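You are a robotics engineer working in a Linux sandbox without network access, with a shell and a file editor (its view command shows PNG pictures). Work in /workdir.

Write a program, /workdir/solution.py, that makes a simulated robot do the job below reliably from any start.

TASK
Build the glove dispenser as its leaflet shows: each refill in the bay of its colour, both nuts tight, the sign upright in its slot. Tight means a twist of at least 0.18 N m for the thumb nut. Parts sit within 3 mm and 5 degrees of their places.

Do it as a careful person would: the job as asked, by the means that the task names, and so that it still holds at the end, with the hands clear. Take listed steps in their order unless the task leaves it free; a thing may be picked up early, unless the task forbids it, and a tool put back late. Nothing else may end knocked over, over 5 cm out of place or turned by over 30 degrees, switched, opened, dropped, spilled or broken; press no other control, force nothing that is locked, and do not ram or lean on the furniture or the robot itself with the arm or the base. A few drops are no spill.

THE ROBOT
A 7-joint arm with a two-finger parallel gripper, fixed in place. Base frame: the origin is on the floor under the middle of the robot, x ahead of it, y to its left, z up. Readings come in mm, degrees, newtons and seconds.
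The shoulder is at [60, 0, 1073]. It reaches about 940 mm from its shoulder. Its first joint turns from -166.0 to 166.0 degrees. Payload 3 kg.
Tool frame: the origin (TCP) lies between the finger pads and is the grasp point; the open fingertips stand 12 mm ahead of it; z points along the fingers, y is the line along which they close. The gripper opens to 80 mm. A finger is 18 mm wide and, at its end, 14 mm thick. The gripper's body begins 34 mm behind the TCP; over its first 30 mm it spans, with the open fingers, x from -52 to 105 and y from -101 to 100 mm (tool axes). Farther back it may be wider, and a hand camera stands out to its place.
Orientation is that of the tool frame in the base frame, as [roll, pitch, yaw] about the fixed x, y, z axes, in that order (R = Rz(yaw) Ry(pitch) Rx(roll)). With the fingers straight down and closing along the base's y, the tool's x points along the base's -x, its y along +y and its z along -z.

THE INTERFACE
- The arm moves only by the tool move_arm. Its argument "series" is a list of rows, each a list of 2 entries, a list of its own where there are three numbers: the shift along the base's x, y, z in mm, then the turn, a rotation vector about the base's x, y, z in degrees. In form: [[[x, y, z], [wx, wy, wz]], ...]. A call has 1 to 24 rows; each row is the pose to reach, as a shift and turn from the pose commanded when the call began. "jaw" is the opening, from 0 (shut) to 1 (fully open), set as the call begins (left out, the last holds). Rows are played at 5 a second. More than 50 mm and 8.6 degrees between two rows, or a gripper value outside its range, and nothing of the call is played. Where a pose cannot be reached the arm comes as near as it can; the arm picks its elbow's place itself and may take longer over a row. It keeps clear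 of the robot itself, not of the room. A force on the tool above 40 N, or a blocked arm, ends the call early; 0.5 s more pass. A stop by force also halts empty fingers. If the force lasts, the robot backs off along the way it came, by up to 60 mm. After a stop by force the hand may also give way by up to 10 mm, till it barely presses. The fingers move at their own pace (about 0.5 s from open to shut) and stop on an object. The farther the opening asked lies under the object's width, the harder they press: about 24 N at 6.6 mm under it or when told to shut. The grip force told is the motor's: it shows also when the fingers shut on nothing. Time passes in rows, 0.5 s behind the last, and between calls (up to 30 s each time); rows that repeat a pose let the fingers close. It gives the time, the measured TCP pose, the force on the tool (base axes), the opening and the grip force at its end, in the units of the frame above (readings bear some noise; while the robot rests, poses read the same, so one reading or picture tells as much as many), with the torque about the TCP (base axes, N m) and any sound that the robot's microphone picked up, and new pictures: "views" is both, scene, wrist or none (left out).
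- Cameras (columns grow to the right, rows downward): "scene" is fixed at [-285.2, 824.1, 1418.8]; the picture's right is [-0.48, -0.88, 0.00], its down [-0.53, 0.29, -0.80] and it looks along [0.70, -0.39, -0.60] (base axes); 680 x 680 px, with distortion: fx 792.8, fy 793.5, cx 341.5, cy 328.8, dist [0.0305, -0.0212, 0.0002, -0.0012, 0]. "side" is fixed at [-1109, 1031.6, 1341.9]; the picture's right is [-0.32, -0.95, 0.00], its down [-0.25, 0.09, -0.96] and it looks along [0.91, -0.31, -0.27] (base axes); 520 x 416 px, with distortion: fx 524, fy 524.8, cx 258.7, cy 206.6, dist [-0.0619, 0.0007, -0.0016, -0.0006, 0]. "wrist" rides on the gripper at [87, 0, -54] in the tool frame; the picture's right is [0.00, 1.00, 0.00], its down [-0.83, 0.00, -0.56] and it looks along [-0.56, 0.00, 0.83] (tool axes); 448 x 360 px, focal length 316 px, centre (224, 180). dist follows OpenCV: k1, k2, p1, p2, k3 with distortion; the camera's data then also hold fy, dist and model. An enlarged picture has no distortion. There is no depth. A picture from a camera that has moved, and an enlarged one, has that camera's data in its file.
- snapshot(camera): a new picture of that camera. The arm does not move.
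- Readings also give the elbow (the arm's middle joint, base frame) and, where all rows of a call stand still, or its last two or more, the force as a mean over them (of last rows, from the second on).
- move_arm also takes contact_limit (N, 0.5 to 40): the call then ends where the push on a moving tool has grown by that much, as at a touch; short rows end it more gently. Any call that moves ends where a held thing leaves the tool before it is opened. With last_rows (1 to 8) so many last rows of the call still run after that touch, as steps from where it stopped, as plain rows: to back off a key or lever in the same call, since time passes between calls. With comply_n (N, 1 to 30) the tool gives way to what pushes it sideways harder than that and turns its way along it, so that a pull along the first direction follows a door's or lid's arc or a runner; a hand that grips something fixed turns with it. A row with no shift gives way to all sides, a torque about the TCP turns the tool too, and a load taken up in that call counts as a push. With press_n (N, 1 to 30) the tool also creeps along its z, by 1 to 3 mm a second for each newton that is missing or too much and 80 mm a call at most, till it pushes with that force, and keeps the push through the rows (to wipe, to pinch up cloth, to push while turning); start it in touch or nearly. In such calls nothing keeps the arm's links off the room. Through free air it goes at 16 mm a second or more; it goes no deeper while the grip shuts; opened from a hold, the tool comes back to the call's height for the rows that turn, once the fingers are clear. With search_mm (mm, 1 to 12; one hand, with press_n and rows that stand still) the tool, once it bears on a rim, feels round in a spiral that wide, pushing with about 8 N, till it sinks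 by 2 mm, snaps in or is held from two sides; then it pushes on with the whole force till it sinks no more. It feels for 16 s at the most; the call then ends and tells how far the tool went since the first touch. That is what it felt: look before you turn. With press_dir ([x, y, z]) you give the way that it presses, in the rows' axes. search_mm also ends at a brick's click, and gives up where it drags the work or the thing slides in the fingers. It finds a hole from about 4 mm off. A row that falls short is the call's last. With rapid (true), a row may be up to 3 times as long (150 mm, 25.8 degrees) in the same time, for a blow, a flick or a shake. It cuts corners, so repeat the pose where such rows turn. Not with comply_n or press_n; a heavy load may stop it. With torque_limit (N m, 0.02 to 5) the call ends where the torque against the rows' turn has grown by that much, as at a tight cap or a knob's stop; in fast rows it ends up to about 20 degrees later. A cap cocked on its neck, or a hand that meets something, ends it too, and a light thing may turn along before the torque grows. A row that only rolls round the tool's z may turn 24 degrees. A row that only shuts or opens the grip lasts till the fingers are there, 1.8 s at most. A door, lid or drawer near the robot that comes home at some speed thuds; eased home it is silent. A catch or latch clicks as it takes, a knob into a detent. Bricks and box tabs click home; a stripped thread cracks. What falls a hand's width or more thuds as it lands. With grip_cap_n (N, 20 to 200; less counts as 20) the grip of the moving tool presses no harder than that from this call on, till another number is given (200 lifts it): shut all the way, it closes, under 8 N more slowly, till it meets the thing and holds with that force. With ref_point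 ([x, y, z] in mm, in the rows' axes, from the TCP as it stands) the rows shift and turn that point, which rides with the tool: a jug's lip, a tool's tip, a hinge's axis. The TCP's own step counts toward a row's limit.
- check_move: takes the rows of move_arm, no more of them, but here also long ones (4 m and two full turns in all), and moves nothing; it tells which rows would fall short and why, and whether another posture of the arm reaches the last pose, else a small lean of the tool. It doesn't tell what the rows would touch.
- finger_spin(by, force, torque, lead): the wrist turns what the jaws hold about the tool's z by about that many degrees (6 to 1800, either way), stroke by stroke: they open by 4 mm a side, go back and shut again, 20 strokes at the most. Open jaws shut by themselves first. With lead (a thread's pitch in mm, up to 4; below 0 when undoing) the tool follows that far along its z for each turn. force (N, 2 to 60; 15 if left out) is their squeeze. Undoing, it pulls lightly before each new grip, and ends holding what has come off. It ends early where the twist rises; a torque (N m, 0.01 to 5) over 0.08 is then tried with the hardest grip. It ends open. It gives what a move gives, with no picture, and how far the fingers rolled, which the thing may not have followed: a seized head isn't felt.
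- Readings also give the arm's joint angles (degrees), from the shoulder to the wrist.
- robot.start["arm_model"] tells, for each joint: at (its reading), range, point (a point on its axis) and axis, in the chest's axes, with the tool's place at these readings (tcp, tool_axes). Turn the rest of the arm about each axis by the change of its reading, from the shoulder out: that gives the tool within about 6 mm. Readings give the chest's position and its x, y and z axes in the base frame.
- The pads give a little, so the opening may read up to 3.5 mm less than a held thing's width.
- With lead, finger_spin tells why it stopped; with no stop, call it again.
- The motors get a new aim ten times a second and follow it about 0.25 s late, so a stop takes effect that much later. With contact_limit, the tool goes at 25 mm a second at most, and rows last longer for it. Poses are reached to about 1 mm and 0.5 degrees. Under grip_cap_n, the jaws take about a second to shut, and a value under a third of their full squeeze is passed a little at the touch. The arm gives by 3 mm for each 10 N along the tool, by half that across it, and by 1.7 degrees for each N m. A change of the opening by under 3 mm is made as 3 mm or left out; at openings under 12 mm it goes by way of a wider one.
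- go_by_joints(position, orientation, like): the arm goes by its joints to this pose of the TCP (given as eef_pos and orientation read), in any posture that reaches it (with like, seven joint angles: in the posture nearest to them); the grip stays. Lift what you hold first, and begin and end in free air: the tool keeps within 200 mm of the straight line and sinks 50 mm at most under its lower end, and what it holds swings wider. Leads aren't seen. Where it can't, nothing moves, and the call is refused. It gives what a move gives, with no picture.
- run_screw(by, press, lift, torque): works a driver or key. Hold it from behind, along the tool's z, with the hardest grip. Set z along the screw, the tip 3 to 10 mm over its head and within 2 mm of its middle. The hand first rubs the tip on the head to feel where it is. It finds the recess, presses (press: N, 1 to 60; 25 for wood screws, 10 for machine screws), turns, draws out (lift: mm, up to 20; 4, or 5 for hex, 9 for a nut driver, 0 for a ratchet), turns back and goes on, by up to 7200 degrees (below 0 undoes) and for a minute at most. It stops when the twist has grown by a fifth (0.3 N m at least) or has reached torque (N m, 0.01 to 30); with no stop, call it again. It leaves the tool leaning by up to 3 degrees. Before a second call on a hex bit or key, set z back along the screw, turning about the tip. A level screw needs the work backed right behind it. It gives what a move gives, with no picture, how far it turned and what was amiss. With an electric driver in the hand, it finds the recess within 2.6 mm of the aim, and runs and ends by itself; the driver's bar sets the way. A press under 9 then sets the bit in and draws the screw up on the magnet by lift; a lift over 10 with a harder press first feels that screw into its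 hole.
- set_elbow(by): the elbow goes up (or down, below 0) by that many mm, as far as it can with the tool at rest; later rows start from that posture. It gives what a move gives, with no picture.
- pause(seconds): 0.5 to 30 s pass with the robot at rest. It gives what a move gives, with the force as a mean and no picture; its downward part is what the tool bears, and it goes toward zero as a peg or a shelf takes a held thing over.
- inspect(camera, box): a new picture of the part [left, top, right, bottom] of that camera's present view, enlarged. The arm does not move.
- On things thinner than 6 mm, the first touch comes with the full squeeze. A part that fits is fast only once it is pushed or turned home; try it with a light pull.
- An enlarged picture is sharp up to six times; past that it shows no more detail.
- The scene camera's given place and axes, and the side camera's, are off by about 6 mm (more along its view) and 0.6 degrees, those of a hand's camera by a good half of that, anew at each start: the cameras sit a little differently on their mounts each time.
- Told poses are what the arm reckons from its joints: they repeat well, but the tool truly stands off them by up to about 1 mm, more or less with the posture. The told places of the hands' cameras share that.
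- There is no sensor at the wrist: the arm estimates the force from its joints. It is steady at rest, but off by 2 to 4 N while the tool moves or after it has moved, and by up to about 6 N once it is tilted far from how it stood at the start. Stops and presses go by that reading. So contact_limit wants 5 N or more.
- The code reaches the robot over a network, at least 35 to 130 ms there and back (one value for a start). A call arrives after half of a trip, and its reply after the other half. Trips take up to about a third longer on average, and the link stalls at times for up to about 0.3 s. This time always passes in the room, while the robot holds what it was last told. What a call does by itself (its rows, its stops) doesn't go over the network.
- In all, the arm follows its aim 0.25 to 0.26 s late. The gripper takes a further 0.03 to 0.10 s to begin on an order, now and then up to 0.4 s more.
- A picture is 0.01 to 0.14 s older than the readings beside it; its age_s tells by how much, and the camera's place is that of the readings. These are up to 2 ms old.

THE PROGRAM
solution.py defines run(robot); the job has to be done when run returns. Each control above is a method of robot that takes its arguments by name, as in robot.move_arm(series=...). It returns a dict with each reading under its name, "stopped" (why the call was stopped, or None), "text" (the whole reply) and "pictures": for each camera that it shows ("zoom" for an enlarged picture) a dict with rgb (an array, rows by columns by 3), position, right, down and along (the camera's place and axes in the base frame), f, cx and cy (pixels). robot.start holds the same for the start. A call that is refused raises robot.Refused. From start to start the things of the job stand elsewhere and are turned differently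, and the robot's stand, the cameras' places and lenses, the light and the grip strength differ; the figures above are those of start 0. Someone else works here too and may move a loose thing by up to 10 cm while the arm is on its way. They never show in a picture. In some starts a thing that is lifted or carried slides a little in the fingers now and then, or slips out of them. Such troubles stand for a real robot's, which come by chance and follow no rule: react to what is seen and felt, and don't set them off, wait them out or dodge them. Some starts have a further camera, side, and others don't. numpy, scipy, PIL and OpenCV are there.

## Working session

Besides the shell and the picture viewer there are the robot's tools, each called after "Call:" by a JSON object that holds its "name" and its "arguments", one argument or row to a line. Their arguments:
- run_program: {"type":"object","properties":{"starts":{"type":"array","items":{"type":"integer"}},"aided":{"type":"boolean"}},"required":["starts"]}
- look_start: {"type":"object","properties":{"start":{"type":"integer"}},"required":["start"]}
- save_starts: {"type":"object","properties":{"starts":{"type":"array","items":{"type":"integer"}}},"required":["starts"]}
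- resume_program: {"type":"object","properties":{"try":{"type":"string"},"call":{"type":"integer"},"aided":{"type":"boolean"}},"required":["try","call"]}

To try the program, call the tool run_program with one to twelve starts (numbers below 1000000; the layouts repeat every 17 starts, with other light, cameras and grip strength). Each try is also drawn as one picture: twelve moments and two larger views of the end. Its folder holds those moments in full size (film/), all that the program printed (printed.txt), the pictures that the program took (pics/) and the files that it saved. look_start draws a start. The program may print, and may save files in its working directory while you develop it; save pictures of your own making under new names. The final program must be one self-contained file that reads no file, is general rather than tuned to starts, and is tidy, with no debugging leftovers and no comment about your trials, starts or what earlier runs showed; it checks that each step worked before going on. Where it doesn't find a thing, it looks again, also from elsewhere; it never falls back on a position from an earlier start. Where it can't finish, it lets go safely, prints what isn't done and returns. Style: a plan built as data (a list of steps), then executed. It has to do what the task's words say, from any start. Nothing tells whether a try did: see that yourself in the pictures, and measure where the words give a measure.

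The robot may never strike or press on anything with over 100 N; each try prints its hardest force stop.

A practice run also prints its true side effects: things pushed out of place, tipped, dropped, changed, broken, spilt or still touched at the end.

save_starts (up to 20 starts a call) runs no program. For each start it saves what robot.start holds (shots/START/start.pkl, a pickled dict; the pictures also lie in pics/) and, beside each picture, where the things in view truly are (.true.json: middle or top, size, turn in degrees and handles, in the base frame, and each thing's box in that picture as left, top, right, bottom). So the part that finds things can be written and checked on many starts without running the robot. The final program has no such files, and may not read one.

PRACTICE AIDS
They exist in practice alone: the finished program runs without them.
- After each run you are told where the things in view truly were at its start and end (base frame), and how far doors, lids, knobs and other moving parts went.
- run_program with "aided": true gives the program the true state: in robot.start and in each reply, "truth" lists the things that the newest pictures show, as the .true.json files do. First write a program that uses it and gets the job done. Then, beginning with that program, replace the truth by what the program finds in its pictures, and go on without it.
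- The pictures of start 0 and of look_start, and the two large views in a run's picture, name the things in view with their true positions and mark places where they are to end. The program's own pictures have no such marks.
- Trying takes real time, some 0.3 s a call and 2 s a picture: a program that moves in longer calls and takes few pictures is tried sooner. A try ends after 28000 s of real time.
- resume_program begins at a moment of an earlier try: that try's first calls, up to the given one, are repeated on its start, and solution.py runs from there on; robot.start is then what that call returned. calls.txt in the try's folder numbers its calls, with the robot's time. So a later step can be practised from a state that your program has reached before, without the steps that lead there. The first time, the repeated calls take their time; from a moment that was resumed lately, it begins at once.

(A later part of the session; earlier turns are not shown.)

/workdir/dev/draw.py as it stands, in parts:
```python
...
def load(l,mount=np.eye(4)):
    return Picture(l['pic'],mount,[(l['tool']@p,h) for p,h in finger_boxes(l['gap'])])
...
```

View /workdir/start0/pics/000_scene.png

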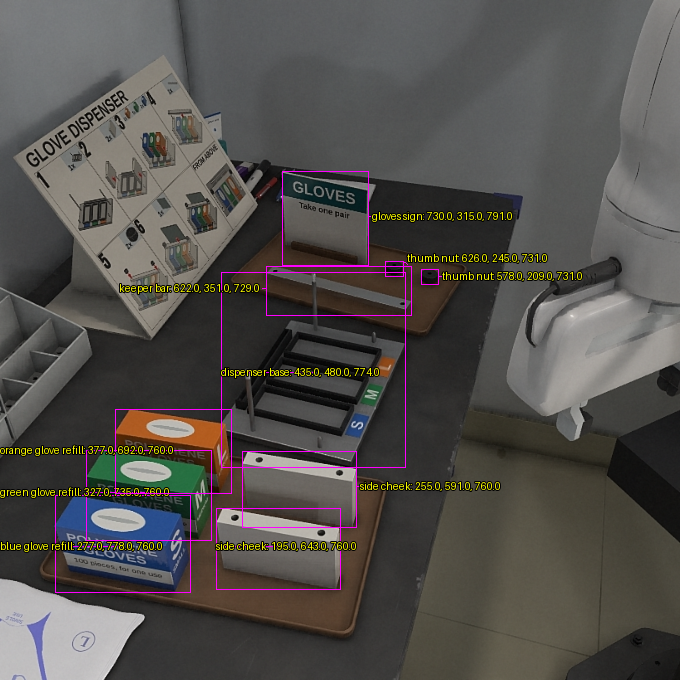

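```bash
cd /workdir && ls runs/026_start33 runs/026_start33/film && ls runs | tail -20 && grep -v '^\s*$' runs/026_start33/printed.txt | sed 's/  */ /g' | cut -c1-220 | head -150 | tail -110
```

```text
runs/026_start33:
calls.txt
film
film.png
fit000.jpg
fit001.jpg
fit002.jpg
fit003.jpg
fit004.jpg
fit005.jpg
fit006.jpg
fit007.jpg
fit008.jpg
fit009.jpg
fit010.jpg
fit011.jpg
fit012.jpg
pics
printed.txt
solution.py
states.pkl

runs/026_start33/film:
00_0s.png
01_28s.png
02_71s.png
03_116s.png
04_162s.png
05_228s.png
06_324s.png
07_446s.png
08_580s.png
09_718s.png
10_842s.png
11_972s.png
025_start15
025_start16
025_start18
025_start19
025_start20
025_start21
025_start22
025_start9
026_start23
026_start24
026_start25
026_start26
026_start27
026_start28
026_start29
026_start30
026_start31
026_start32
026_start33
026_start34
 #25 t37 pause {'seconds': 0.5} -> [291.4, 553.8, 1059.7] F[-0.9, -0.4, 0.2] g80.0/0.0 q7 1.7 ez 1346 
 #27 t45 move_a 17 [[364.3, -478.5, -0.9], [0.2, 0.1, -60.7]] {'jaw': 1.0} -> [655.3, 75.4, 1058.7] F[-0.2, 0.4, -2.2] g80.0/0.0 q7 -4.1 ez 1346 
 #28 t46 pause {'seconds': 0.5} -> [655.3, 75.4, 1058.7] F[-0.2, 0.3, -2.1] g80.0/0.1 q7 -4.1 ez 1345 
> confirm thumb nut
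 #30 t51 move_a 8 [[63.9, 4.1, -27.6], [0.7, -1.6, 49.7]] {'jaw': 1.0} -> [719.8, 79.7, 1030.1] F[-1.1, 1.9, -0.4] g80.0/0.1 q7 -48.4 ez 1312 
 #31 t52 pause {'seconds': 0.5} -> [719.7, 79.8, 1030.4] F[-1.1, 2.0, -0.4] g80.0/0.0 q7 -48.3 ez 1312 
 #32 t53 pause {'seconds': 0.5} -> [719.7, 79.8, 1030.3] F[-1.0, 2.0, -0.3] g80.0/0.0 q7 -48.3 ez 1312 
 CONFIRM [760.67 142.66 731.26]
> confirm thumb nut
 #34 t54 move_a 3 [[-55.5, -26.8, 0.6], [0.2, -0.2, -1.5]] {'jaw': 1.0} -> [664.2, 53.2, 1031.4] F[-0.7, -0.4, 0.0] g80.0/0.0 q7 -46.7 ez 1351 
 #35 t55 pause {'seconds': 0.5} -> [664.3, 53.3, 1031.0] F[-1.7, 0.0, 1.1] g80.0/0.1 q7 -46.7 ez 1351 
 #36 t56 pause {'seconds': 0.5} -> [664.3, 53.3, 1031.0] F[-1.7, -0.1, 1.1] g80.0/0.1 q7 -46.7 ez 1351 
 CONFIRM [706.24 115.91 731.4 ]
 #38 t59 move_a 10 [[-126.3, 310.3, 27.8], [-1.2, 1.3, -18.0]] {'jaw': 1.0} -> [537.8, 363.6, 1059.5] F[0.5, -0.3, -0.7] g80.0/0.1 q7 -1.0 ez 1347 
 #39 t60 pause {'seconds': 0.5} -> [537.6, 363.4, 1059.5] F[-0.4, 1.3, -2.3] g80.0/0.0 q7 -1.0 ez 1348 
 #41 t64 move_a 10 [[-209.3, 278.3, -10.8], [4.4, -3.3, 30.2]] {'jaw': 1.0} -> [328.1, 641.7, 1048.1] F[0.3, -0.4, 0.3] g80.0/0.1 q7 2.0 ez 1286 
 #42 t65 pause {'seconds': 0.5} -> [328.2, 641.7, 1048.3] F[0.5, -1.3, -0.5] g80.0/0.0 q7 2.1 ez 1286 
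 #44 t71 move_a 19 [[421.7, -554.3, 0.4], [0.1, -0.4, -60.2]] {'jaw': 1.0} -> [750.4, 87.6, 1048.8] F[0.1, 1.6, -0.3] g80.0/0.2 q7 -5.5 ez 1284 
 #45 t72 pause {'seconds': 0.5} -> [750.4, 87.7, 1048.8] F[0.0, 1.5, -0.4] g80.0/0.0 q7 -5.5 ez 1284 
 #47 t76 move_a 11 [[-136.9, 333.4, -0.1], [0.0, -0.0, 29.8]] {'jaw': 1.0} -> [613.4, 420.6, 1048.8] F[1.0, -1.0, 0.2] g80.0/0.1 q7 -1.2 ez 1288 
 #48 t77 pause {'seconds': 0.5} -> [613.5, 420.5, 1048.7] F[2.2, -0.6, -0.5] g80.0/0.1 q7 -1.2 ez 1288 
 #50 t81 move_a 11 [[-379.5, -4.9, 10.1], [-4.7, 3.9, 30.3]] {'jaw': 1.0} -> [233.9, 415.8, 1058.6] F[0.0, 0.0, 1.3] g80.0/0.0 q7 -1.2 ez 1397 
 #51 t82 pause {'seconds': 0.5} -> [234.0, 415.8, 1058.6] F[0.0, 0.1, 1.2] g80.0/0.1 q7 -1.2 ez 1397 
 #53 t87 move_a 13 [[272.9, -359.4, 0.2], [-0.0, 0.0, -59.9]] {'jaw': 1.0} -> [506.8, 56.1, 1059.0] F[0.9, 0.7, -2.7] g80.0/0.1 q7 1.9 ez 1397 
 #54 t88 pause {'seconds': 0.5} -> [506.7, 56.3, 1059.0] F[1.0, 0.6, -2.7] g80.0/0.0 q7 1.9 ez 1397 
 #56 t91 move_a 7 [[-88.0, 216.3, -0.2], [0.1, -0.0, 29.7]] {'jaw': 1.0} -> [418.5, 272.6, 1059.0] F[-1.0, -0.6, -2.5] g80.0/0.1 q7 0.5 ez 1397 
 #57 t92 pause {'seconds': 0.5} -> [418.4, 272.7, 1058.9] F[-0.8, 0.2, -2.5] g80.0/0.0 q7 0.6 ez 1397 
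 #59 t96 move_a 15 [[-38.9, 301.5, -0.1], [-0.3, -0.1, 100.4]] {'jaw': 1.0} -> [379.8, 574.0, 1058.7] F[-2.2, -1.2, -2.9] g80.0/0.1 q7 -66.4 ez 1334 
 #60 t98 pause {'seconds': 0.5} -> [379.8, 574.1, 1058.6] F[-1.8, -0.8, -2.6] g80.0/0.0 q7 -66.3 ez 1334 
 #62 t102 move_a 18 [[337.1, -564.8, 0.2], [-0.1, -0.0, -60.2]] {'jaw': 1.0} -> [717.2, 9.1, 1058.9] F[1.4, 0.0, -0.6] g80.0/0.0 q7 -72.7 ez 1332 
 #63 t104 pause {'seconds': 0.5} -> [717.1, 9.4, 1058.9] F[1.8, 0.2, -1.8] g80.0/0.2 q7 -72.7 ez 1332 
 #64 t105 pause {'seconds': 0.5} -> [717.1, 9.4, 1058.8] F[1.7, 0.2, -1.9] g80.0/0.0 q7 -72.7 ez 1332 
 PARTS [('cheek', [382.5, 527.7, 761.2]), ('cheek', [328.7, 586.8, 760.2]), ('blue refill', [426.1, 711.5, 759.3]), ('green refill', [470.2, 662.4, 760.1]), ('orange refill', [515.6, 614.1, 759.7]), ('keeper bar', [773.2
> fit left cheek
> survey
 PARTS [('cheek', [382.5, 527.7, 761.2]), ('cheek', [328.7, 586.8, 760.2]), ('blue refill', [426.1, 711.5, 759.3]), ('green refill', [470.2, 662.4, 760.1]), ('orange refill', [515.6, 614.1, 759.7]), ('keeper bar', [773.2
 GRASP cheek cost 0.43 gap 36.0 grip [-0. 0. 25.5] pitch 0 posture [183.05 16.51] [ 183.52 -174.87]
 GRASP cheek cost 0.43 gap 36.0 grip [-0. 0. 25.5] pitch 0 posture [156.23 22.6 ] [ 183.52 -174.87]
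> take cheek
> surround cheek
 GRASP cheek cost 0.43 gap 36.0 grip [-0. 0. 25.5] pitch 0 posture [183.05 16.51] [ 183.52 -174.87]
 #66 t110 move_a 17 [[-334.6, 518.3, -167.5], [12.8, -7.6, -35.2]] {'jaw': 1.0} -> [382.0, 527.7, 891.2] F[-0.2, -0.5, -2.5] g80.0/0.1 q7 16.4 ez 1324 
 TRUE desk organiser [724.0, 783.0, 776.0] -45.0 0
 #67 t111 move_a 3 [[0.5, 0.0, -44.5], [0.1, 0.1, 0.2]] {'jaw': 1.0} -> [383.2, 527.6, 846.5] F[0.7, 0.1, 0.0] g80.0/0.0 q7 15.2 ez 1306 
 #68 t112 pause {'seconds': 0.5} -> [383.1, 527.6, 846.7] F[0.7, 0.1, 0.0] g80.0/0.1 q7 15.2 ez 1306 
 FIT1 see_loose x1 sup 1.00 col 1.00 seen 1.00 moved [ 0.62 -0.32 -1.4 0. 0.07 0.49] at [382.3 528.41 759.75] yaw 132.55 pics [69]
 GRASP cheek cost 0.43 gap 36.0 grip [-0. 0. 25.5] pitch 0 posture [182.36 16.07] [ 183.52 -174.87]
 #70 t113 move_a 3 [[-0.8, 0.8, -30.5], [-0.3, 0.0, 0.6]] {'jaw': 0.45} -> [381.7, 528.3, 816.8] F[-1.1, 0.0, 0.9] g35.5/0.0 q7 14.4 ez 1291 
 #71 t114 pause {'seconds': 0.5} -> [381.7, 528.3, 816.8] F[-1.1, 0.0, 0.9] g35.5/0.0 q7 14.4 ez 1291 
 FIT2 see_loose x1 sup 1.00 col 1.00 seen 1.00 moved [-0.31 -0.31 -0.08 -0.04 -0.01 0.01] at [382.74 528.4 759.67] yaw 132.55 pics [72]
 #73 t116 move_a 2 [[0.0, 0.0, 0.0], [-0.1, 0.0, -0.2]] -> [381.9, 528.2, 816.9] F[0.6, -0.9, -1.4] g35.5/0.1 q7 14.9 ez 1291 
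 #74 t116 move_a 2 [[0.5, 0.1, -0.0], [0.0, 0.0, 0.0]] -> [381.9, 528.2, 817.0] F[0.6, -0.9, -1.4] g35.5/0.0 q7 14.9 ez 1291 
 #75 t118 move_a 2 [[0.5, 0.1, -0.0], [0.0, 0.0, 0.0]] -> [383.0, 529.2, 816.5] F[-1.4, 1.2, -1.6] g35.5/0.1 q7 14.9 ez 1290 
 #76 t118 move_a 2 [[-0.2, -0.5, -0.0], [0.0, 0.0, 0.0]] -> [383.0, 528.3, 816.5] F[1.2, 0.8, -2.6] g35.5/0.0 q7 14.9 ez 1291 
 #77 t120 move_a 7 [[-0.0, -0.0, -31.3], [0.0, 0.0, 0.0]] {'contact_limit': 7} -> [383.2, 528.2, 785.4] F[-0.8, -1.4, -0.5] g35.5/0.1 q7 14.8 ez 1274 
 #78 t122 move_a 2 [[0.0, 0.0, 0.0], [0.0, 0.0, 0.0]] {'jaw': 0.0} -> [383.2, 528.1, 785.4] F[-1.0, -1.5, -0.5] g18.0/33.0 q7 14.9 ez 1274 
 TRUE side cheek [383.0, 528.0, 785.0] -48.0 0
 #79 t123 move_a 5 [[0.0, 0.0, 25.0], [0.0, 0.0, 0.0]] -> [383.0, 528.3, 809.8] F[0.6, -0.4, -2.2] g18.0/32.5 q7 15.0 ez 1287 
> line_up
 TRUE side cheek [383.0, 528.0, 922.0] -48.0 0
 #80 t125 move_a 6 [[0.0, 0.0, 136.8], [0.0, 0.0, 0.0]] -> [382.7, 528.2, 946.7] F[-1.3, 1.3, -3.7] g18.0/33.6 q7 15.8 ez 1341 
 TRUE side cheek [461.0, 452.0, 922.0] 117.0 0
 #81 t130 move_a 23 [[77.6, -75.6, -0.2], [-0.2, 0.1, 164.8]] -> [460.3, 452.3, 946.2] F[-1.5, -0.5, -1.4] g18.0/33.4 q7 -153.3 ez 1347 
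 TRUE side cheek [467.0, 446.0, 922.0] 132.0 0
 #82 t131 move_a 3 [[7.1, -6.9, -0.0], [-0.0, -0.0, 15.0]] -> [467.4, 446.4, 946.7] F[-1.8, 2.3, -3.0] g18.0/33.2 q7 -169.5 ez 1348 
 #83 t132 pause {'seconds': 0.5} -> [467.4, 446.3, 946.8] F[-1.8, 2.3, -3.1] g18.0/33.7 q7 -169.5 ez 1348 
 FIT3 see_load x1 sup 0.94 col 1.00 seen 0.62 moved [-0.7 -0.88 -0.22 0.14 -0.29 -0.06] at [466.42 446.42 920.85] yaw -47.96 pics [84, 85]
 FIT4 refit_base x1 sup 0.91 col 0.92 seen 0.44 moved [ 0.25 -0.4 -0.62 -0. 0.01 -0.03] at [552.1 374.9 730.71] yaw -47.70 pics [84, 85]
 TRUE side cheek [463.0, 439.0, 878.0] 133.0 0
 #86 t134 move_a 3 [[-4.8, -6.4, -44.7], [-0.1, 0.3, 0.3]] -> [462.5, 439.6, 902.4] F[-1.2, 1.0, -3.0] g18.0/32.6 q7 -168.8 ez 1337 
 #87 t136 pause {'seconds': 0.5} -> [462.5, 439.6, 902.2] F[-1.2, 1.0, -3.0] g18.0/33.3 q7 -168.8 ez 1337 
 FIT5 see_load x1 sup 0.94 col 1.00 seen 0.62 moved [ 0.07 0.32 0.2 -0.11 -0.02 -0.02] at [461.73 439.82 876.45] yaw -47.48 pics [88, 89]
 FIT6 refit_base x1 sup 0.93 col 0.94 seen 0.39 moved [ 0.02 0.19 -0.02 -0.01 0. 0. ] at [552.26 375.01 730.69] yaw -47.70 pics [88, 89]
 FIT7 refine_base x1 sup 0.93 col 1.00 seen 0.12 moved [-0.02 -0. 0.1 -0. 0. 0. ] at [552.24 375.03 730.79] yaw -47.70 pics [89]
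> insert
 TRUE side cheek [480.0, 455.0, 874.0] 133.0 0
 #90 t137 move_a 3 [[17.0, 15.8, -3.3], [0.1, 0.1, -0.2]] -> [479.5, 455.0, 898.3] F[-0.5, 0.8, -2.1] g18.0/33.0 q7 -168.5 ez 1324 
 TRUE side cheek [480.0, 455.0, 870.0] 133.0 0
 #91 t138 move_a 2 [[-0.0, -0.0, -4.4], [0.0, 0.0, 0.0]] -> [479.7, 455.2, 894.4] F[-1.6, -0.6, -2.0] g18.0/33.0 q7 -168.4 ez 1323 
 TRUE side cheek [480.0, 455.0, 860.0] 133.0 0
 #92 t140 move_a 5 [[-0.0, -0.0, -9.0], [0.0, 0.0, 0.0]] {'contact_limit': 10} -> [480.0, 455.1, 885.2] F[0.1, 0.3, -3.9] g18.0/32.8 q7 -168.2 ez 1319 
 OFF [ 0.59 0.12 92.25 -0.01 -0.15 0.22]
 TRUE side cheek [480.0, 455.0, 775.0] 133.0 0
 #93 t145 move_a 22 [[-0.0, -0.0, -86.3], [0.0, 0.0, 0.0]] {'contact_limit': 10} -> [480.2, 454.8, 799.6] F[0.2, -0.7, 0.6] g18.0/33.2 q7 -166.1 ez 1279 
 OFF [ 0.87 0.05 6.65 0.09 -0.15 0.22]
 TRUE side cheek [480.0, 455.0, 769.0] 133.0 0
 #94 t147 move_a 7 [[-0.0, -0.0, -9.6], [0.0, 0.0, 0.0]] {'contact_limit': 10} -> [480.3, 455.5, 793.3] F[0.9, 2.2, 1.6] g18.0/33.4 q7 -165.9 ez 1275 stopped in row 7: the force on the tool changed by as much as was aske
 TEXT wrist_torque: [-0.13, -0.01, 0.01] | stopped in row 7: the force on the tool changed by as much as was asked; the commanded pose now lies on the row's line, as far along as the tool got
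 #95 t148 pause {'seconds': 0.5} -> [480.2, 455.5, 793.3] F[0.7, 1.9, 1.8] g18.0/32.8 q7 -165.9 ez 1275 
 FIT8 see_load x1 sup 0.85 col 1.00 seen 0.59 moved [-0.01 -0.54 -0.03 -0.14 0.05 -0.01] at [479.03 455.43 767.52] yaw -47.49 pics [96]
 OFF [ 0.29 -0.02 0.32 -0.05 0. 0.21]
> let_go
 #97 t150 move_a 2 [[0.0, 0.0, 0.0], [0.0, 0.0, 0.0]] {'jaw': 0.21} -> [480.4, 455.6, 793.6] F[1.0, 0.1, 1.5] g18.0/19.7 q7 -166.3 ez 1275 
 #98 t151 move_a 2 [[0.0, 0.0, 0.0], [0.0, 0.0, 0.0]] {'jaw': 0.28} -> [480.0, 455.3, 793.5] F[2.2, -0.4, -1.4] g22.1/0.1 q7 -166.1 ez 1275 
 #99 t152 move_a 5 [[0.0, 0.0, 40.0], [0.0, 0.0, 0.0]] -> [479.9, 455.1, 833.0] F[-0.9, -0.5, -2.6] g22.1/0.1 q7 -166.8 ez 1296 
> check_seat cheek
 #100 t154 move_a 3 [[0.0, 0.0, 57.8], [0.0, 0.0, 0.0]] -> [479.5, 455.0, 891.2] F[-0.3, 0.2, -3.6] g22.1/0.1 q7 -168.2 ez 1321 
 #101 t155 move_a 3 [[14.0, 15.2, 63.0], [6.9, -7.9, -0.0]] {'jaw': 1.0} -> [493.4, 470.3, 953.7] F[-0.3, 0.2, -1.4] g80.0/0.1 q7 -167.3 ez 1344 
 #102 t156 pause {'seconds': 0.5} -> [493.5, 470.2, 953.5] F[-0.5, 0.1, -1.4] g80.0/0.0 q7 -167.4 ez 1344 
 FIT9 refit_base x1 sup 0.96 col 0.97 seen 0.77 moved [-0.21 -0.08 -0.5 0.01 0. 0.06] at [552.05 375.12 730.29] yaw -47.64 pics [103]
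 FIT10 seen_in_seat x1 sup 0.95 col 1.00 seen 0.84 moved [-0.35 0.59 1.07 0.02 0.28 0.03] at [478.77 456.33 767.77] yaw -47.61 pics [103]
 SEAT cheek [-0.35 0.59 1.07 0.02 0.28 0.03]
> fit right cheek
> survey
 PARTS [('cheek', [328.7, 586.8, 760.2]), ('blue refill', [426.1, 711.5, 759.3]), ('green refill', [470.2, 662.4, 760.1]), ('orange refill', [515.6, 614.1, 759.7]), ('keeper bar', [773.2, 247.5, 728.3]), ('thumb nut', [7
 GRASP cheek cost 0.67 gap 36.0 grip [-0. 0. 26.67] pitch 7 posture [177.05 24.03] [187.02 -15.77]
> take cheek
> surround cheek
 GRASP cheek cost 0.67 gap 36.0 grip [-0. 0. 26.67] pitch 7 posture [177.05 24.03] [187.02 -15.77]
 #104 t162 move_a 23 [[-145.0, 102.6, -55.6], [12.7, 17.5, -156.9]] {'jaw': 1.0} -> [348.5, 572.6, 898.1] F[0.9, 0.1, -3.5] g80.0/0.0 q7 -2.9 ez 1321 
```

```bash
cd /workdir && grep -v '^\s*$' runs/026_start33/printed.txt | sed 's/  */ /g' | cut -c1-250 | sed -n 150,260p
```

```text
 #104 t162 move_a 23 [[-145.0, 102.6, -55.6], [12.7, 17.5, -156.9]] {'jaw': 1.0} -> [348.5, 572.6, 898.1] F[0.9, 0.1, -3.5] g80.0/0.0 q7 -2.9 ez 1321 
 #105 t163 move_a 4 [[-19.8, 14.0, -7.6], [1.7, -1.2, -21.6]] {'jaw': 1.0} -> [329.0, 587.2, 891.2] F[-0.2, -1.2, -1.3] g80.0/0.1 q7 22.8 ez 1316 
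 #106 t164 move_a 3 [[-0.3, -0.4, -44.3], [0.0, 0.0, 0.2]] {'jaw': 1.0} -> [328.8, 586.4, 846.3] F[0.9, 1.5, -2.3] g80.0/0.0 q7 22.6 ez 1298 
 #107 t165 pause {'seconds': 0.5} -> [328.8, 586.4, 846.6] F[0.9, 1.4, -2.2] g80.0/0.2 q7 22.6 ez 1298 
 #108 t166 pause {'seconds': 0.5} -> [328.7, 586.3, 846.5] F[0.9, 1.5, -2.3] g80.0/0.1 q7 22.6 ez 1298 
 FIT11 see_loose x1 sup 1.00 col 1.00 seen 0.94 moved [ 0.62 -0.18 -0.38 -0.46 -0.05 -0.21] at [328.44 587.41 759.85] yaw 132.58 pics [109]
 GRASP cheek cost 0.67 gap 36.0 grip [-0. 0. 26.67] pitch 7 posture [176.55 24.29] [187.02 -15.77]
 #110 t168 move_a 3 [[-0.3, 1.1, -29.0], [0.0, 0.0, -0.0]] {'jaw': 0.45} -> [328.7, 587.6, 817.0] F[0.3, 0.5, -0.9] g36.1/0.0 q7 22.3 ez 1282 
 #111 t169 pause {'seconds': 0.5} -> [328.6, 587.6, 817.3] F[0.3, 0.5, -0.8] g36.1/0.1 q7 22.3 ez 1282 
 #112 t170 pause {'seconds': 0.5} -> [328.7, 587.6, 817.2] F[0.2, 0.5, -0.8] g36.1/0.0 q7 22.3 ez 1282 
 FIT12 see_loose x1 sup 1.00 col 1.00 seen 1.00 moved [ 0.14 0.07 0.1 -0.07 0. -0.01] at [328.3 587.46 759.95] yaw 132.58 pics [113]
 #114 t171 move_a 2 [[0.0, 0.0, 0.0], [-0.0, -0.0, -0.2]] -> [328.6, 587.6, 817.2] F[0.2, 0.4, -0.8] g36.1/0.0 q7 22.3 ez 1282 
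 #115 t172 move_a 2 [[0.0, 0.0, 0.0], [-0.0, -0.0, -0.2]] -> [328.6, 587.6, 817.2] F[-1.1, 0.8, -2.3] g36.1/0.0 q7 22.8 ez 1282 
 #116 t174 move_a 7 [[-0.0, -0.0, -30.6], [0.0, 0.0, 0.0]] {'contact_limit': 7} -> [328.4, 587.6, 786.6] F[-0.8, 0.3, -0.8] g36.1/0.0 q7 21.7 ez 1265 
 #117 t175 move_a 2 [[0.0, 0.0, 0.0], [0.0, 0.0, 0.0]] {'jaw': 0.0} -> [328.4, 587.5, 786.7] F[-0.8, 0.4, -1.0] g18.0/32.6 q7 21.7 ez 1265 
 TRUE side cheek [329.0, 587.0, 785.0] -48.0 0
 #118 t177 move_a 5 [[0.0, 0.0, 25.0], [0.0, 0.0, 0.0]] -> [328.3, 587.5, 811.4] F[-0.9, -0.8, -3.3] g18.0/32.6 q7 21.9 ez 1279 
> line_up
 TRUE side cheek [328.0, 588.0, 920.0] -48.0 0
 #119 t179 move_a 6 [[0.0, 0.0, 134.6], [0.0, 0.0, 0.0]] -> [328.4, 587.6, 946.6] F[1.1, 0.1, -3.7] g18.0/32.3 q7 23.3 ez 1335 
 TRUE side cheek [554.0, 361.0, 752.0] -99.0 90
 #120 t181 move_a 12 [[298.0, -291.9, 0.0], [0.1, -0.1, -0.0]] -> [561.3, 359.7, 946.4] F[-0.2, 1.4, -0.7] g0.0/24.1 q7 -13.4 ez 1349 stopped in row 9: the held thing left the tool; the commanded pose is now the measured one
 TEXT wrist_torque: [-0.09, -0.07, -0.01] | heard: thud | stopped in row 9: the held thing left the tool; the commanded pose is now the measured one
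! line_up: Trouble stopped in row 9: the held thing left the tool; the commanded pose is now the measured one
> recover
 #121 t182 pause {'seconds': 0.5} -> [561.6, 359.3, 946.3] F[0.9, 0.8, -1.3] g0.0/24.9 q7 -13.3 ez 1349 
 #122 t183 pause {'seconds': 0.5} -> [561.6, 359.3, 946.3] F[1.0, 0.8, -1.3] g0.0/24.3 q7 -13.3 ez 1349 
 #123 t184 move_a 2 [[0.0, 0.0, 0.0], [0.0, 0.0, 0.0]] {'jaw': 0.15} -> [561.6, 359.3, 946.3] F[0.9, 0.8, -1.3] g12.0/0.0 q7 -13.3 ez 1349 
 #124 t185 move_a 1 [[0.0, 0.0, 5.0], [0.0, 0.0, 0.0]] -> [561.3, 359.5, 951.5] F[0.7, -0.3, -1.0] g12.0/0.0 q7 -13.1 ez 1351 
> fit right cheek
> survey
 #125 t187 move_a 4 [[-52.1, -38.6, 68.7], [-13.5, 16.4, -6.8]] {'jaw': 1.0} -> [509.1, 320.6, 1020.5] F[0.2, 1.1, -1.4] g79.8/0.0 q7 -2.6 ez 1365 
 #126 t188 pause {'seconds': 0.5} -> [509.0, 320.7, 1020.3] F[0.1, 1.1, -1.5] g79.8/0.2 q7 -2.7 ez 1365 
 #128 t194 move_a 10 [[-126.1, 305.1, -8.6], [4.6, -4.0, 27.1]] {'jaw': 1.0} -> [383.3, 626.3, 1011.1] F[-0.6, 0.8, 0.1] g79.8/0.0 q7 -1.4 ez 1274 
 #129 t195 pause {'seconds': 0.5} -> [383.6, 626.0, 1011.2] F[-0.5, 0.7, 0.0] g79.8/0.0 q7 -1.4 ez 1274 
 #130 t196 pause {'seconds': 0.5} -> [383.6, 626.0, 1011.2] F[-0.5, 0.8, 0.1] g79.8/0.1 q7 -1.4 ez 1274 
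 #132 t203 move_a 14 [[328.6, -400.4, 9.0], [-4.2, 4.6, -43.5]] {'jaw': 1.0} -> [711.7, 225.8, 1020.7] F[-0.9, 0.1, -2.4] g79.8/0.0 q7 -5.9 ez 1262 
 #133 t204 pause {'seconds': 0.5} -> [711.3, 227.0, 1020.5] F[-0.7, 0.1, -1.5] g79.8/0.0 q7 -5.8 ez 1262 
 #134 t205 pause {'seconds': 0.5} -> [711.3, 227.0, 1020.5] F[-0.7, 0.2, -1.4] g79.8/0.1 q7 -5.8 ez 1262 
> confirm thumb nut
 #136 t208 move_a 6 [[7.9, -147.7, 8.9], [1.3, -1.6, 37.1]] {'jaw': 1.0} -> [719.5, 78.5, 1029.5] F[-1.5, 2.4, -1.2] g79.8/0.0 q7 -50.0 ez 1311 
 #137 t209 pause {'seconds': 0.5} -> [719.5, 79.0, 1029.4] F[-1.6, 2.4, -1.2] g79.8/0.0 q7 -49.8 ez 1311 
 #138 t210 pause {'seconds': 0.5} -> [719.5, 79.0, 1029.4] F[-1.6, 2.5, -1.3] g79.8/0.1 q7 -49.8 ez 1311 
 CONFIRM [760.58 143.15 730.16]
> confirm thumb nut
 #140 t212 move_a 3 [[-54.7, -25.5, -0.0], [-0.1, -0.2, -0.9]] {'jaw': 1.0} -> [665.4, 52.9, 1028.9] F[-0.5, 0.8, -1.0] g79.8/0.1 q7 -48.6 ez 1350 
 #141 t214 pause {'seconds': 0.5} -> [665.3, 52.9, 1029.0] F[-0.5, 0.8, -1.0] g79.8/0.1 q7 -48.6 ez 1350 
 CONFIRM [707.02 115.56 731.14]
 TRUE pen [1098.0, 158.0, 725.0] -39.0 0
 #143 t216 move_a 7 [[86.9, 111.5, -28.9], [5.9, -8.2, -42.1]] {'jaw': 1.0} -> [751.7, 164.2, 1000.2] F[-0.3, -1.3, -2.8] g79.8/0.1 q7 -7.3 ez 1283 
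 #144 t217 pause {'seconds': 0.5} -> [751.9, 164.3, 1000.5] F[-0.7, 0.0, -1.8] g79.8/0.0 q7 -7.4 ez 1283 
 #145 t218 pause {'seconds': 0.5} -> [752.0, 164.3, 1000.5] F[-0.7, -0.1, -1.7] g79.8/0.1 q7 -7.4 ez 1283 
 #147 t223 move_a 17 [[-460.5, 389.5, 57.3], [-8.2, 9.6, 53.9]] {'jaw': 1.0} -> [291.6, 554.0, 1057.8] F[-0.8, 1.4, -0.3] g79.8/0.0 q7 -0.2 ez 1345 
 #148 t224 pause {'seconds': 0.5} -> [291.8, 553.9, 1057.8] F[-0.9, 1.4, -0.2] g79.8/0.0 q7 -0.2 ez 1346 
 #150 t228 move_a 17 [[363.7, -478.8, -0.0], [0.1, -0.3, -60.0]] {'jaw': 1.0} -> [655.5, 74.6, 1057.4] F[0.8, 0.2, 1.1] g79.8/0.2 q7 -6.3 ez 1342 
 #151 t229 pause {'seconds': 0.5} -> [655.3, 75.1, 1057.5] F[0.6, 0.0, 0.9] g79.8/0.1 q7 -6.2 ez 1343 
 #152 t230 pause {'seconds': 0.5} -> [655.3, 75.1, 1057.5] F[0.6, 0.1, 0.9] g79.8/0.0 q7 -6.2 ez 1343 
 #154 t233 move_a 9 [[-117.5, 288.2, 0.3], [0.1, -0.1, 30.0]] {'jaw': 1.0} -> [537.5, 363.2, 1058.3] F[-2.7, 1.8, -0.6] g79.8/0.0 q7 -3.1 ez 1346 
 #155 t234 pause {'seconds': 0.5} -> [537.6, 363.1, 1058.3] F[-2.8, 1.9, -0.5] g79.8/0.1 q7 -3.0 ez 1346 
 #157 t237 move_a 10 [[-209.5, 278.4, -10.6], [4.9, -3.5, 30.3]] {'jaw': 1.0} -> [328.1, 642.0, 1047.1] F[-0.6, -0.7, -0.6] g79.8/0.0 q7 -1.2 ez 1288 
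 #158 t238 pause {'seconds': 0.5} -> [328.3, 641.5, 1047.5] F[-0.1, 1.0, -0.8] g79.8/0.0 q7 -1.2 ez 1289 
 #159 t240 pause {'seconds': 0.5} -> [328.3, 641.5, 1047.4] F[0.0, 1.0, -0.8] g79.8/0.1 q7 -1.2 ez 1289 
 #161 t244 move_a 19 [[421.4, -554.4, 0.3], [-0.3, -0.1, -60.4]] {'jaw': 1.0} -> [750.0, 86.6, 1047.7] F[0.8, 0.4, -1.2] g79.8/0.1 q7 -7.5 ez 1283 
 #162 t246 pause {'seconds': 0.5} -> [749.9, 86.8, 1047.9] F[0.8, 0.4, -1.2] g79.8/0.1 q7 -7.5 ez 1283 
 #163 t247 pause {'seconds': 0.5} -> [749.9, 86.8, 1047.8] F[0.8, 0.4, -1.2] g79.8/0.1 q7 -7.5 ez 1283 
 #165 t250 move_a 11 [[-136.6, 334.1, -0.1], [0.0, 0.2, 29.9]] {'jaw': 1.0} -> [612.6, 421.5, 1047.5] F[-0.8, 0.1, -2.1] g79.8/0.0 q7 -4.2 ez 1285 
 #166 t251 pause {'seconds': 0.5} -> [612.7, 421.5, 1047.6] F[-1.8, 1.2, -1.8] g79.8/0.1 q7 -4.1 ez 1285 
 #168 t254 move_a 11 [[-378.9, -6.1, 10.2], [-4.5, 3.9, 30.4]] {'jaw': 1.0} -> [233.9, 415.4, 1058.3] F[-0.1, 1.8, -0.7] g79.8/0.1 q7 -0.3 ez 1397 
 #169 t255 pause {'seconds': 0.5} -> [234.3, 415.4, 1058.2] F[-0.2, 1.7, -0.7] g79.8/0.1 q7 -0.4 ez 1397 
 #170 t256 pause {'seconds': 0.5} -> [234.3, 415.4, 1058.3] F[-0.2, 1.8, -0.7] g79.8/0.1 q7 -0.4 ez 1397 
 #172 t260 move_a 13 [[272.4, -359.2, -0.5], [-0.1, -0.2, -60.1]] {'jaw': 1.0} -> [506.7, 55.7, 1057.5] F[0.5, 1.5, -1.1] g79.8/0.0 q7 2.9 ez 1396 
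 #173 t261 pause {'seconds': 0.5} -> [506.7, 55.7, 1057.6] F[0.5, 1.5, -1.1] g79.8/0.1 q7 2.9 ez 1396 
 #175 t264 move_a 7 [[-88.2, 216.7, 0.2], [-0.3, -0.1, 29.7]] {'jaw': 1.0} -> [418.2, 273.0, 1057.5] F[-0.7, 2.1, -0.5] g79.8/0.2 q7 2.5 ez 1397 
 #176 t265 pause {'seconds': 0.5} -> [418.4, 272.7, 1057.6] F[-0.8, 2.1, -0.5] g79.8/0.1 q7 2.5 ez 1397 
 #177 t266 pause {'seconds': 0.5} -> [418.4, 272.7, 1057.6] F[-0.8, 2.1, -0.5] g79.8/0.1 q7 2.5 ez 1397 
 #179 t269 move_a 11 [[161.2, 24.3, -37.4], [0.1, 0.6, 68.6]] {'jaw': 1.0} -> [579.6, 296.7, 1020.1] F[-2.5, 1.5, -0.1] g79.8/0.1 q7 -67.9 ez 1360 
 #180 t270 pause {'seconds': 0.5} -> [579.4, 296.7, 1020.2] F[-2.4, 1.5, -0.1] g79.8/0.1 q7 -67.9 ez 1360 
 #182 t274 move_a 10 [[-200.1, 277.2, 37.6], [0.2, -0.1, 31.6]] {'jaw': 1.0} -> [379.5, 574.0, 1057.7] F[-1.9, 0.2, -1.2] g79.8/0.0 q7 -68.7 ez 1333 
 #183 t275 pause {'seconds': 0.5} -> [379.5, 573.9, 1057.7] F[-2.0, 0.2, -1.1] g79.8/0.1 q7 -68.6 ez 1334 
 #185 t279 move_a 18 [[337.1, -564.9, 0.1], [-0.1, -0.3, -60.1]] {'jaw': 1.0} -> [717.1, 9.1, 1057.9] F[0.8, 0.3, 0.9] g79.8/0.0 q7 -75.9 ez 1329 
 #186 t280 pause {'seconds': 0.5} -> [717.0, 9.3, 1058.1] F[0.8, 0.2, 0.9] g79.8/0.1 q7 -75.9 ez 1329 
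 #188 t283 move_a 10 [[-93.2, 327.5, -0.3], [0.3, 0.2, 30.1]] {'jaw': 1.0} -> [623.9, 337.0, 1057.2] F[-1.0, -0.3, -0.5] g79.8/0.0 q7 -72.3 ez 1332 
 #189 t284 pause {'seconds': 0.5} -> [623.8, 336.2, 1057.3] F[-1.0, -0.4, -0.3] g79.8/0.1 q7 -72.3 ez 1333 
 #190 t286 pause {'seconds': 0.5} -> [623.8, 336.2, 1057.3] F[-1.0, -0.3, -0.3] g79.8/0.1 q7 -72.3 ez 1333 
 #192 t289 move_a 10 [[-163.7, 292.9, -23.3], [10.7, 5.5, 19.7]] {'jaw': 1.0} -> [459.2, 630.0, 1034.6] F[-0.2, 0.0, -1.1] g79.8/0.0 q7 -70.0 ez 1259 
 #193 t290 pause {'seconds': 0.5} -> [459.6, 629.7, 1034.8] F[-0.2, -0.1, -1.2] g79.8/0.1 q7 -70.0 ez 1260 
 #194 t291 pause {'seconds': 0.5} -> [459.6, 629.7, 1034.7] F[-0.2, 0.0, -1.1] g79.8/0.1 q7 -70.0 ez 1260 
 #196 t296 move_a 19 [[318.6, -620.3, -0.7], [-0.2, -0.0, -60.5]] {'jaw': 1.0} -> [778.4, 9.0, 1033.3] F[-0.8, 0.2, -0.4] g79.8/0.0 q7 -73.6 ez 1283 
 #197 t297 pause {'seconds': 0.5} -> [778.3, 9.3, 1033.4] F[-0.7, 0.2, -0.4] g79.8/0.1 q7 -73.6 ez 1283 
 #198 t298 pause {'seconds': 0.5} -> [778.3, 9.3, 1033.4] F[-0.7, 0.2, -0.4] g79.8/0.1 q7 -73.6 ez 1283 
 #200 t301 move_a 10 [[-56.9, 334.8, 0.6], [-0.1, -0.2, 29.9]] {'jaw': 1.0} -> [721.3, 344.1, 1033.5] F[-2.1, 1.3, -1.8] g79.8/0.0 q7 -72.6 ez 1257 
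 #201 t302 pause {'seconds': 0.5} -> [721.1, 344.0, 1034.9] F[-1.5, 1.6, -0.5] g79.8/0.0 q7 -73.0 ez 1257 
 #202 t303 pause {'seconds': 0.5} -> [721.1, 344.0, 1034.8] F[-1.4, 1.6, -0.5] g79.8/0.1 q7 -73.0 ez 1257 
 #204 t307 move_a 12 [[-399.5, 91.5, 23.0], [-10.7, -5.5, 40.5]] {'jaw': 1.0} -> [322.1, 435.3, 1057.8] F[2.8, -0.3, -0.7] g79.8/0.1 q7 -66.3 ez 1394 
 #205 t308 pause {'seconds': 0.5} -> [322.6, 435.2, 1057.7] F[2.8, -0.3, -0.8] g79.8/0.0 q7 -66.4 ez 1394 
 #206 t309 pause {'seconds': 0.5} -> [322.6, 435.2, 1057.7] F[2.8, -0.3, -0.6] g79.8/0.1 q7 -66.4 ez 1394 
 #208 t313 move_a 14 [[245.2, -445.1, 0.1], [0.0, 0.1, -60.0]] {'jaw': 1.0} -> [567.3, -9.8, 1057.9] F[-0.9, 1.1, -2.4] g79.8/0.0 q7 -64.4 ez 1394 
 #209 t314 pause {'seconds': 0.5} -> [567.2, -9.6, 1057.9] F[-0.9, 1.1, -2.3] g79.8/0.0 q7 -64.4 ez 1394 
 #211 t316 move_a 8 [[-62.7, 255.5, -0.1], [-0.2, 0.2, 30.3]] {'jaw': 1.0} -> [504.1, 246.5, 1057.0] F[2.9, -0.3, -0.9] g79.8/0.1 q7 -65.7 ez 1394 
 #212 t318 pause {'seconds': 0.5} -> [504.2, 246.2, 1057.2] F[2.9, -0.4, -0.9] g79.8/0.0 q7 -65.7 ez 1394 
 #213 t319 pause {'seconds': 0.5} -> [504.3, 246.1, 1057.1] F[2.8, -0.4, -0.9] g79.8/0.0 q7 -65.7 ez 1394 
 #215 t324 move_a 20 [[3.3, 149.1, -36.9], [0.1, -0.2, -141.7]] {'jaw': 1.0} -> [507.6, 394.7, 1020.4] F[0.5, -1.2, -3.0] g79.8/0.0 q7 60.8 ez 1359 
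 #216 t325 pause {'seconds': 0.5} -> [507.7, 394.5, 1020.5] F[0.6, -1.2, -2.9] g79.8/0.1 q7 60.7 ez 1359 
 #218 t328 move_a 10 [[-265.1, 234.9, 37.3], [0.1, 0.0, 31.4]] {'jaw': 1.0} -> [242.5, 630.4, 1057.2] F[1.7, 1.2, -0.1] g79.8/0.1 q7 66.2 ez 1334 
 #219 t329 pause {'seconds': 0.5} -> [242.3, 629.5, 1057.4] F[1.7, 1.6, -1.4] g79.8/0.1 q7 66.2 ez 1335 
 #220 t330 pause {'seconds': 0.5} -> [242.3, 629.5, 1057.4] F[1.6, 1.7, -1.4] g79.8/0.1 q7 66.2 ez 1335 
 #222 t335 move_a 18 [[454.4, -474.3, 0.4], [-0.2, -0.1, -60.1]] {'jaw': 1.0} -> [696.8, 155.3, 1057.8] F[-0.5, 0.4, -1.8] g79.8/0.1 q7 59.6 ez 1328 
 #223 t336 pause {'seconds': 0.5} -> [696.8, 155.7, 1058.0] F[-0.4, 0.3, -1.9] g79.8/0.1 q7 59.6 ez 1328 
 #224 t337 pause {'seconds': 0.5} -> [696.8, 155.7, 1057.9] F[-0.4, 0.4, -1.9] g79.8/0.0 q7 59.6 ez 1328 
 #226 t340 move_a 10 [[-163.5, 297.6, -0.1], [0.1, 0.2, 29.8]] {'jaw': 1.0} -> [533.3, 453.7, 1058.2] F[0.6, 0.8, -1.2] g79.8/0.1 q7 63.6 ez 1332 
 #227 t341 pause {'seconds': 0.5} -> [533.5, 453.5, 1058.3] F[0.5, 0.7, -1.2] g79.8/0.1 q7 63.6 ez 1332 
```

View /workdir/runs/026_start33/film.png

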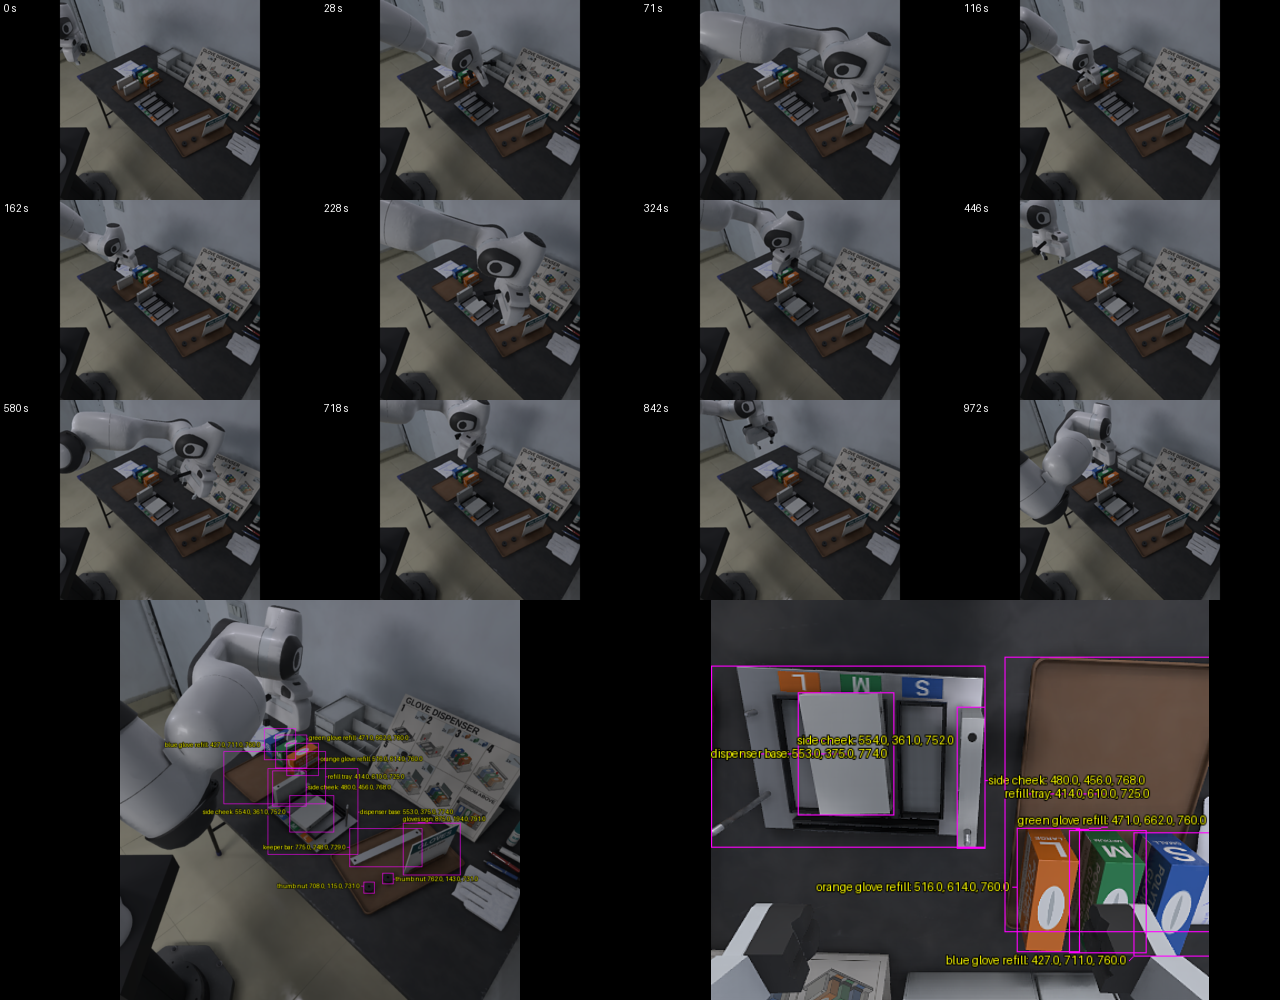

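```bash
cd /workdir && grep -l "check_move" runs/*/calls.txt | head; grep -rn "check_move" dev/*.py | head; python - <<'E'
import pickle
s=pickle.load(open('shots/0/start.pkl','rb'))
print(s.keys()); 
for k,v in s['arm_model'].items(): print(k,v)
E
grep -n "fell short" -B3 runs/026_start33/printed.txt | sed 's/  */ /g' | cut -c1-260 | head -12; tail -5 runs/026_start33/calls.txt
```

```text
runs/003_start6/calls.txt
dict_keys(['stopped', 'text', 'time_s', 'eef_pos', 'orientation', 'contact_force', 'wrist_torque', 'finger_gap', 'finger_force', 'joint angles', 'elbow', 'chest position', 'chest axes', 'pictures', 'arm_model'])
at [51.39, -19.13, 45.57, 137.47, 15.94, 57.08, 86.61]
range [[-164.0, 164.0], [-99.0, 99.0], [-164.0, 164.0], [6.0, 174.0], [-164.0, 164.0], [-33.0, 179.0], [-209.0, 119.0]]
point [[60.0, 0.0, 0.0], [60.0, 0.0, 0.0], [-4.6, -80.9, 298.5], [-16.6, -1.5, 317.5], [-16.7, 365.0, 176.3], [-16.7, 365.0, 176.3], [-11.1, 453.1, 69.5]]
axis [[0.0, 0.0, 1.0], [-0.7814, 0.624, 0.0], [-0.2045, -0.2561, 0.9448], [-0.968, -0.0904, -0.2341], [0.0525, 0.8393, -0.5412], [-0.9982, 0.0602, -0.0033], [0.0035, 0.0025, -1.0]]
slides [False, False, False, False, False, False, False]
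tcp [-10.7, 453.3, -30.5]
tool_axes [[-1.0, 0.001, -0.0035], [0.001, 1.0, 0.0025], [0.0035, 0.0025, -1.0]]
571- #624 t944 move_a 11 [[94.8, -41.5, -42.4], [-0.1, 0.4, 68.3]] {'jaw': 1.0} -> [509.1, 321.6, 1019.9] F[-1.0, 1.3, -0.1] g79.8/0.1 q7 25.0 ez 1308 
572- #625 t946 pause {'seconds': 0.5} -> [509.1, 321.5, 1019.9] F[-0.8, 1.3, -0.2] g79.8/0.0 q7 25.1 ez 1308 
573- #627 t951 move_a 10 [[-126.8, 304.6, -8.2], [4.8, -4.3, 27.2]] {'jaw': 1.0} -> [466.9, 424.9, 1017.4] F[-2.3, 1.7, 0.0] g79.8/0.3 q7 36.1 ez 1221 
574:! survey: Trouble the arm fell short
--
581- #631 t955 pause {'seconds': 0.5} -> [509.2, 320.9, 1020.2] F[-1.5, 2.0, -1.4] g79.8/0.0 q7 36.6 ez 1229 
582- #632 t956 pause {'seconds': 0.5} -> [509.2, 320.9, 1020.2] F[-1.6, 2.0, -1.4] g79.8/0.0 q7 36.6 ez 1229 
583- #634 t960 move_a 10 [[-126.9, 305.2, -8.5], [4.5, -3.9, 27.3]] {'jaw': 1.0} -> [465.3, 425.9, 1017.2] F[-0.3, 0.2, 0.3] g79.8/0.0 q7 35.9 ez 1226 
584:! survey: Trouble the arm fell short
--
591- #638 t964 move_a 4 [[43.3, -104.4, -2.3], [-1.4, 1.6, -9.0]] {'jaw': 1.0} -> [509.4, 320.9, 1020.1] F[-0.4, 0.9, 0.5] g79.8/0.1 q7 35.7 ez 1233 
592- #639 t966 pause {'seconds': 0.5} -> [509.2, 321.1, 1020.1] F[-0.3, 0.9, -0.1] g79.8/0.1 q7 35.6 ez 1233 
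640 965.6 s snapshot
641 969.4 s move_arm
642 970.5 s pause
643 971.6 s pause
644 972.4 s move_arm
```

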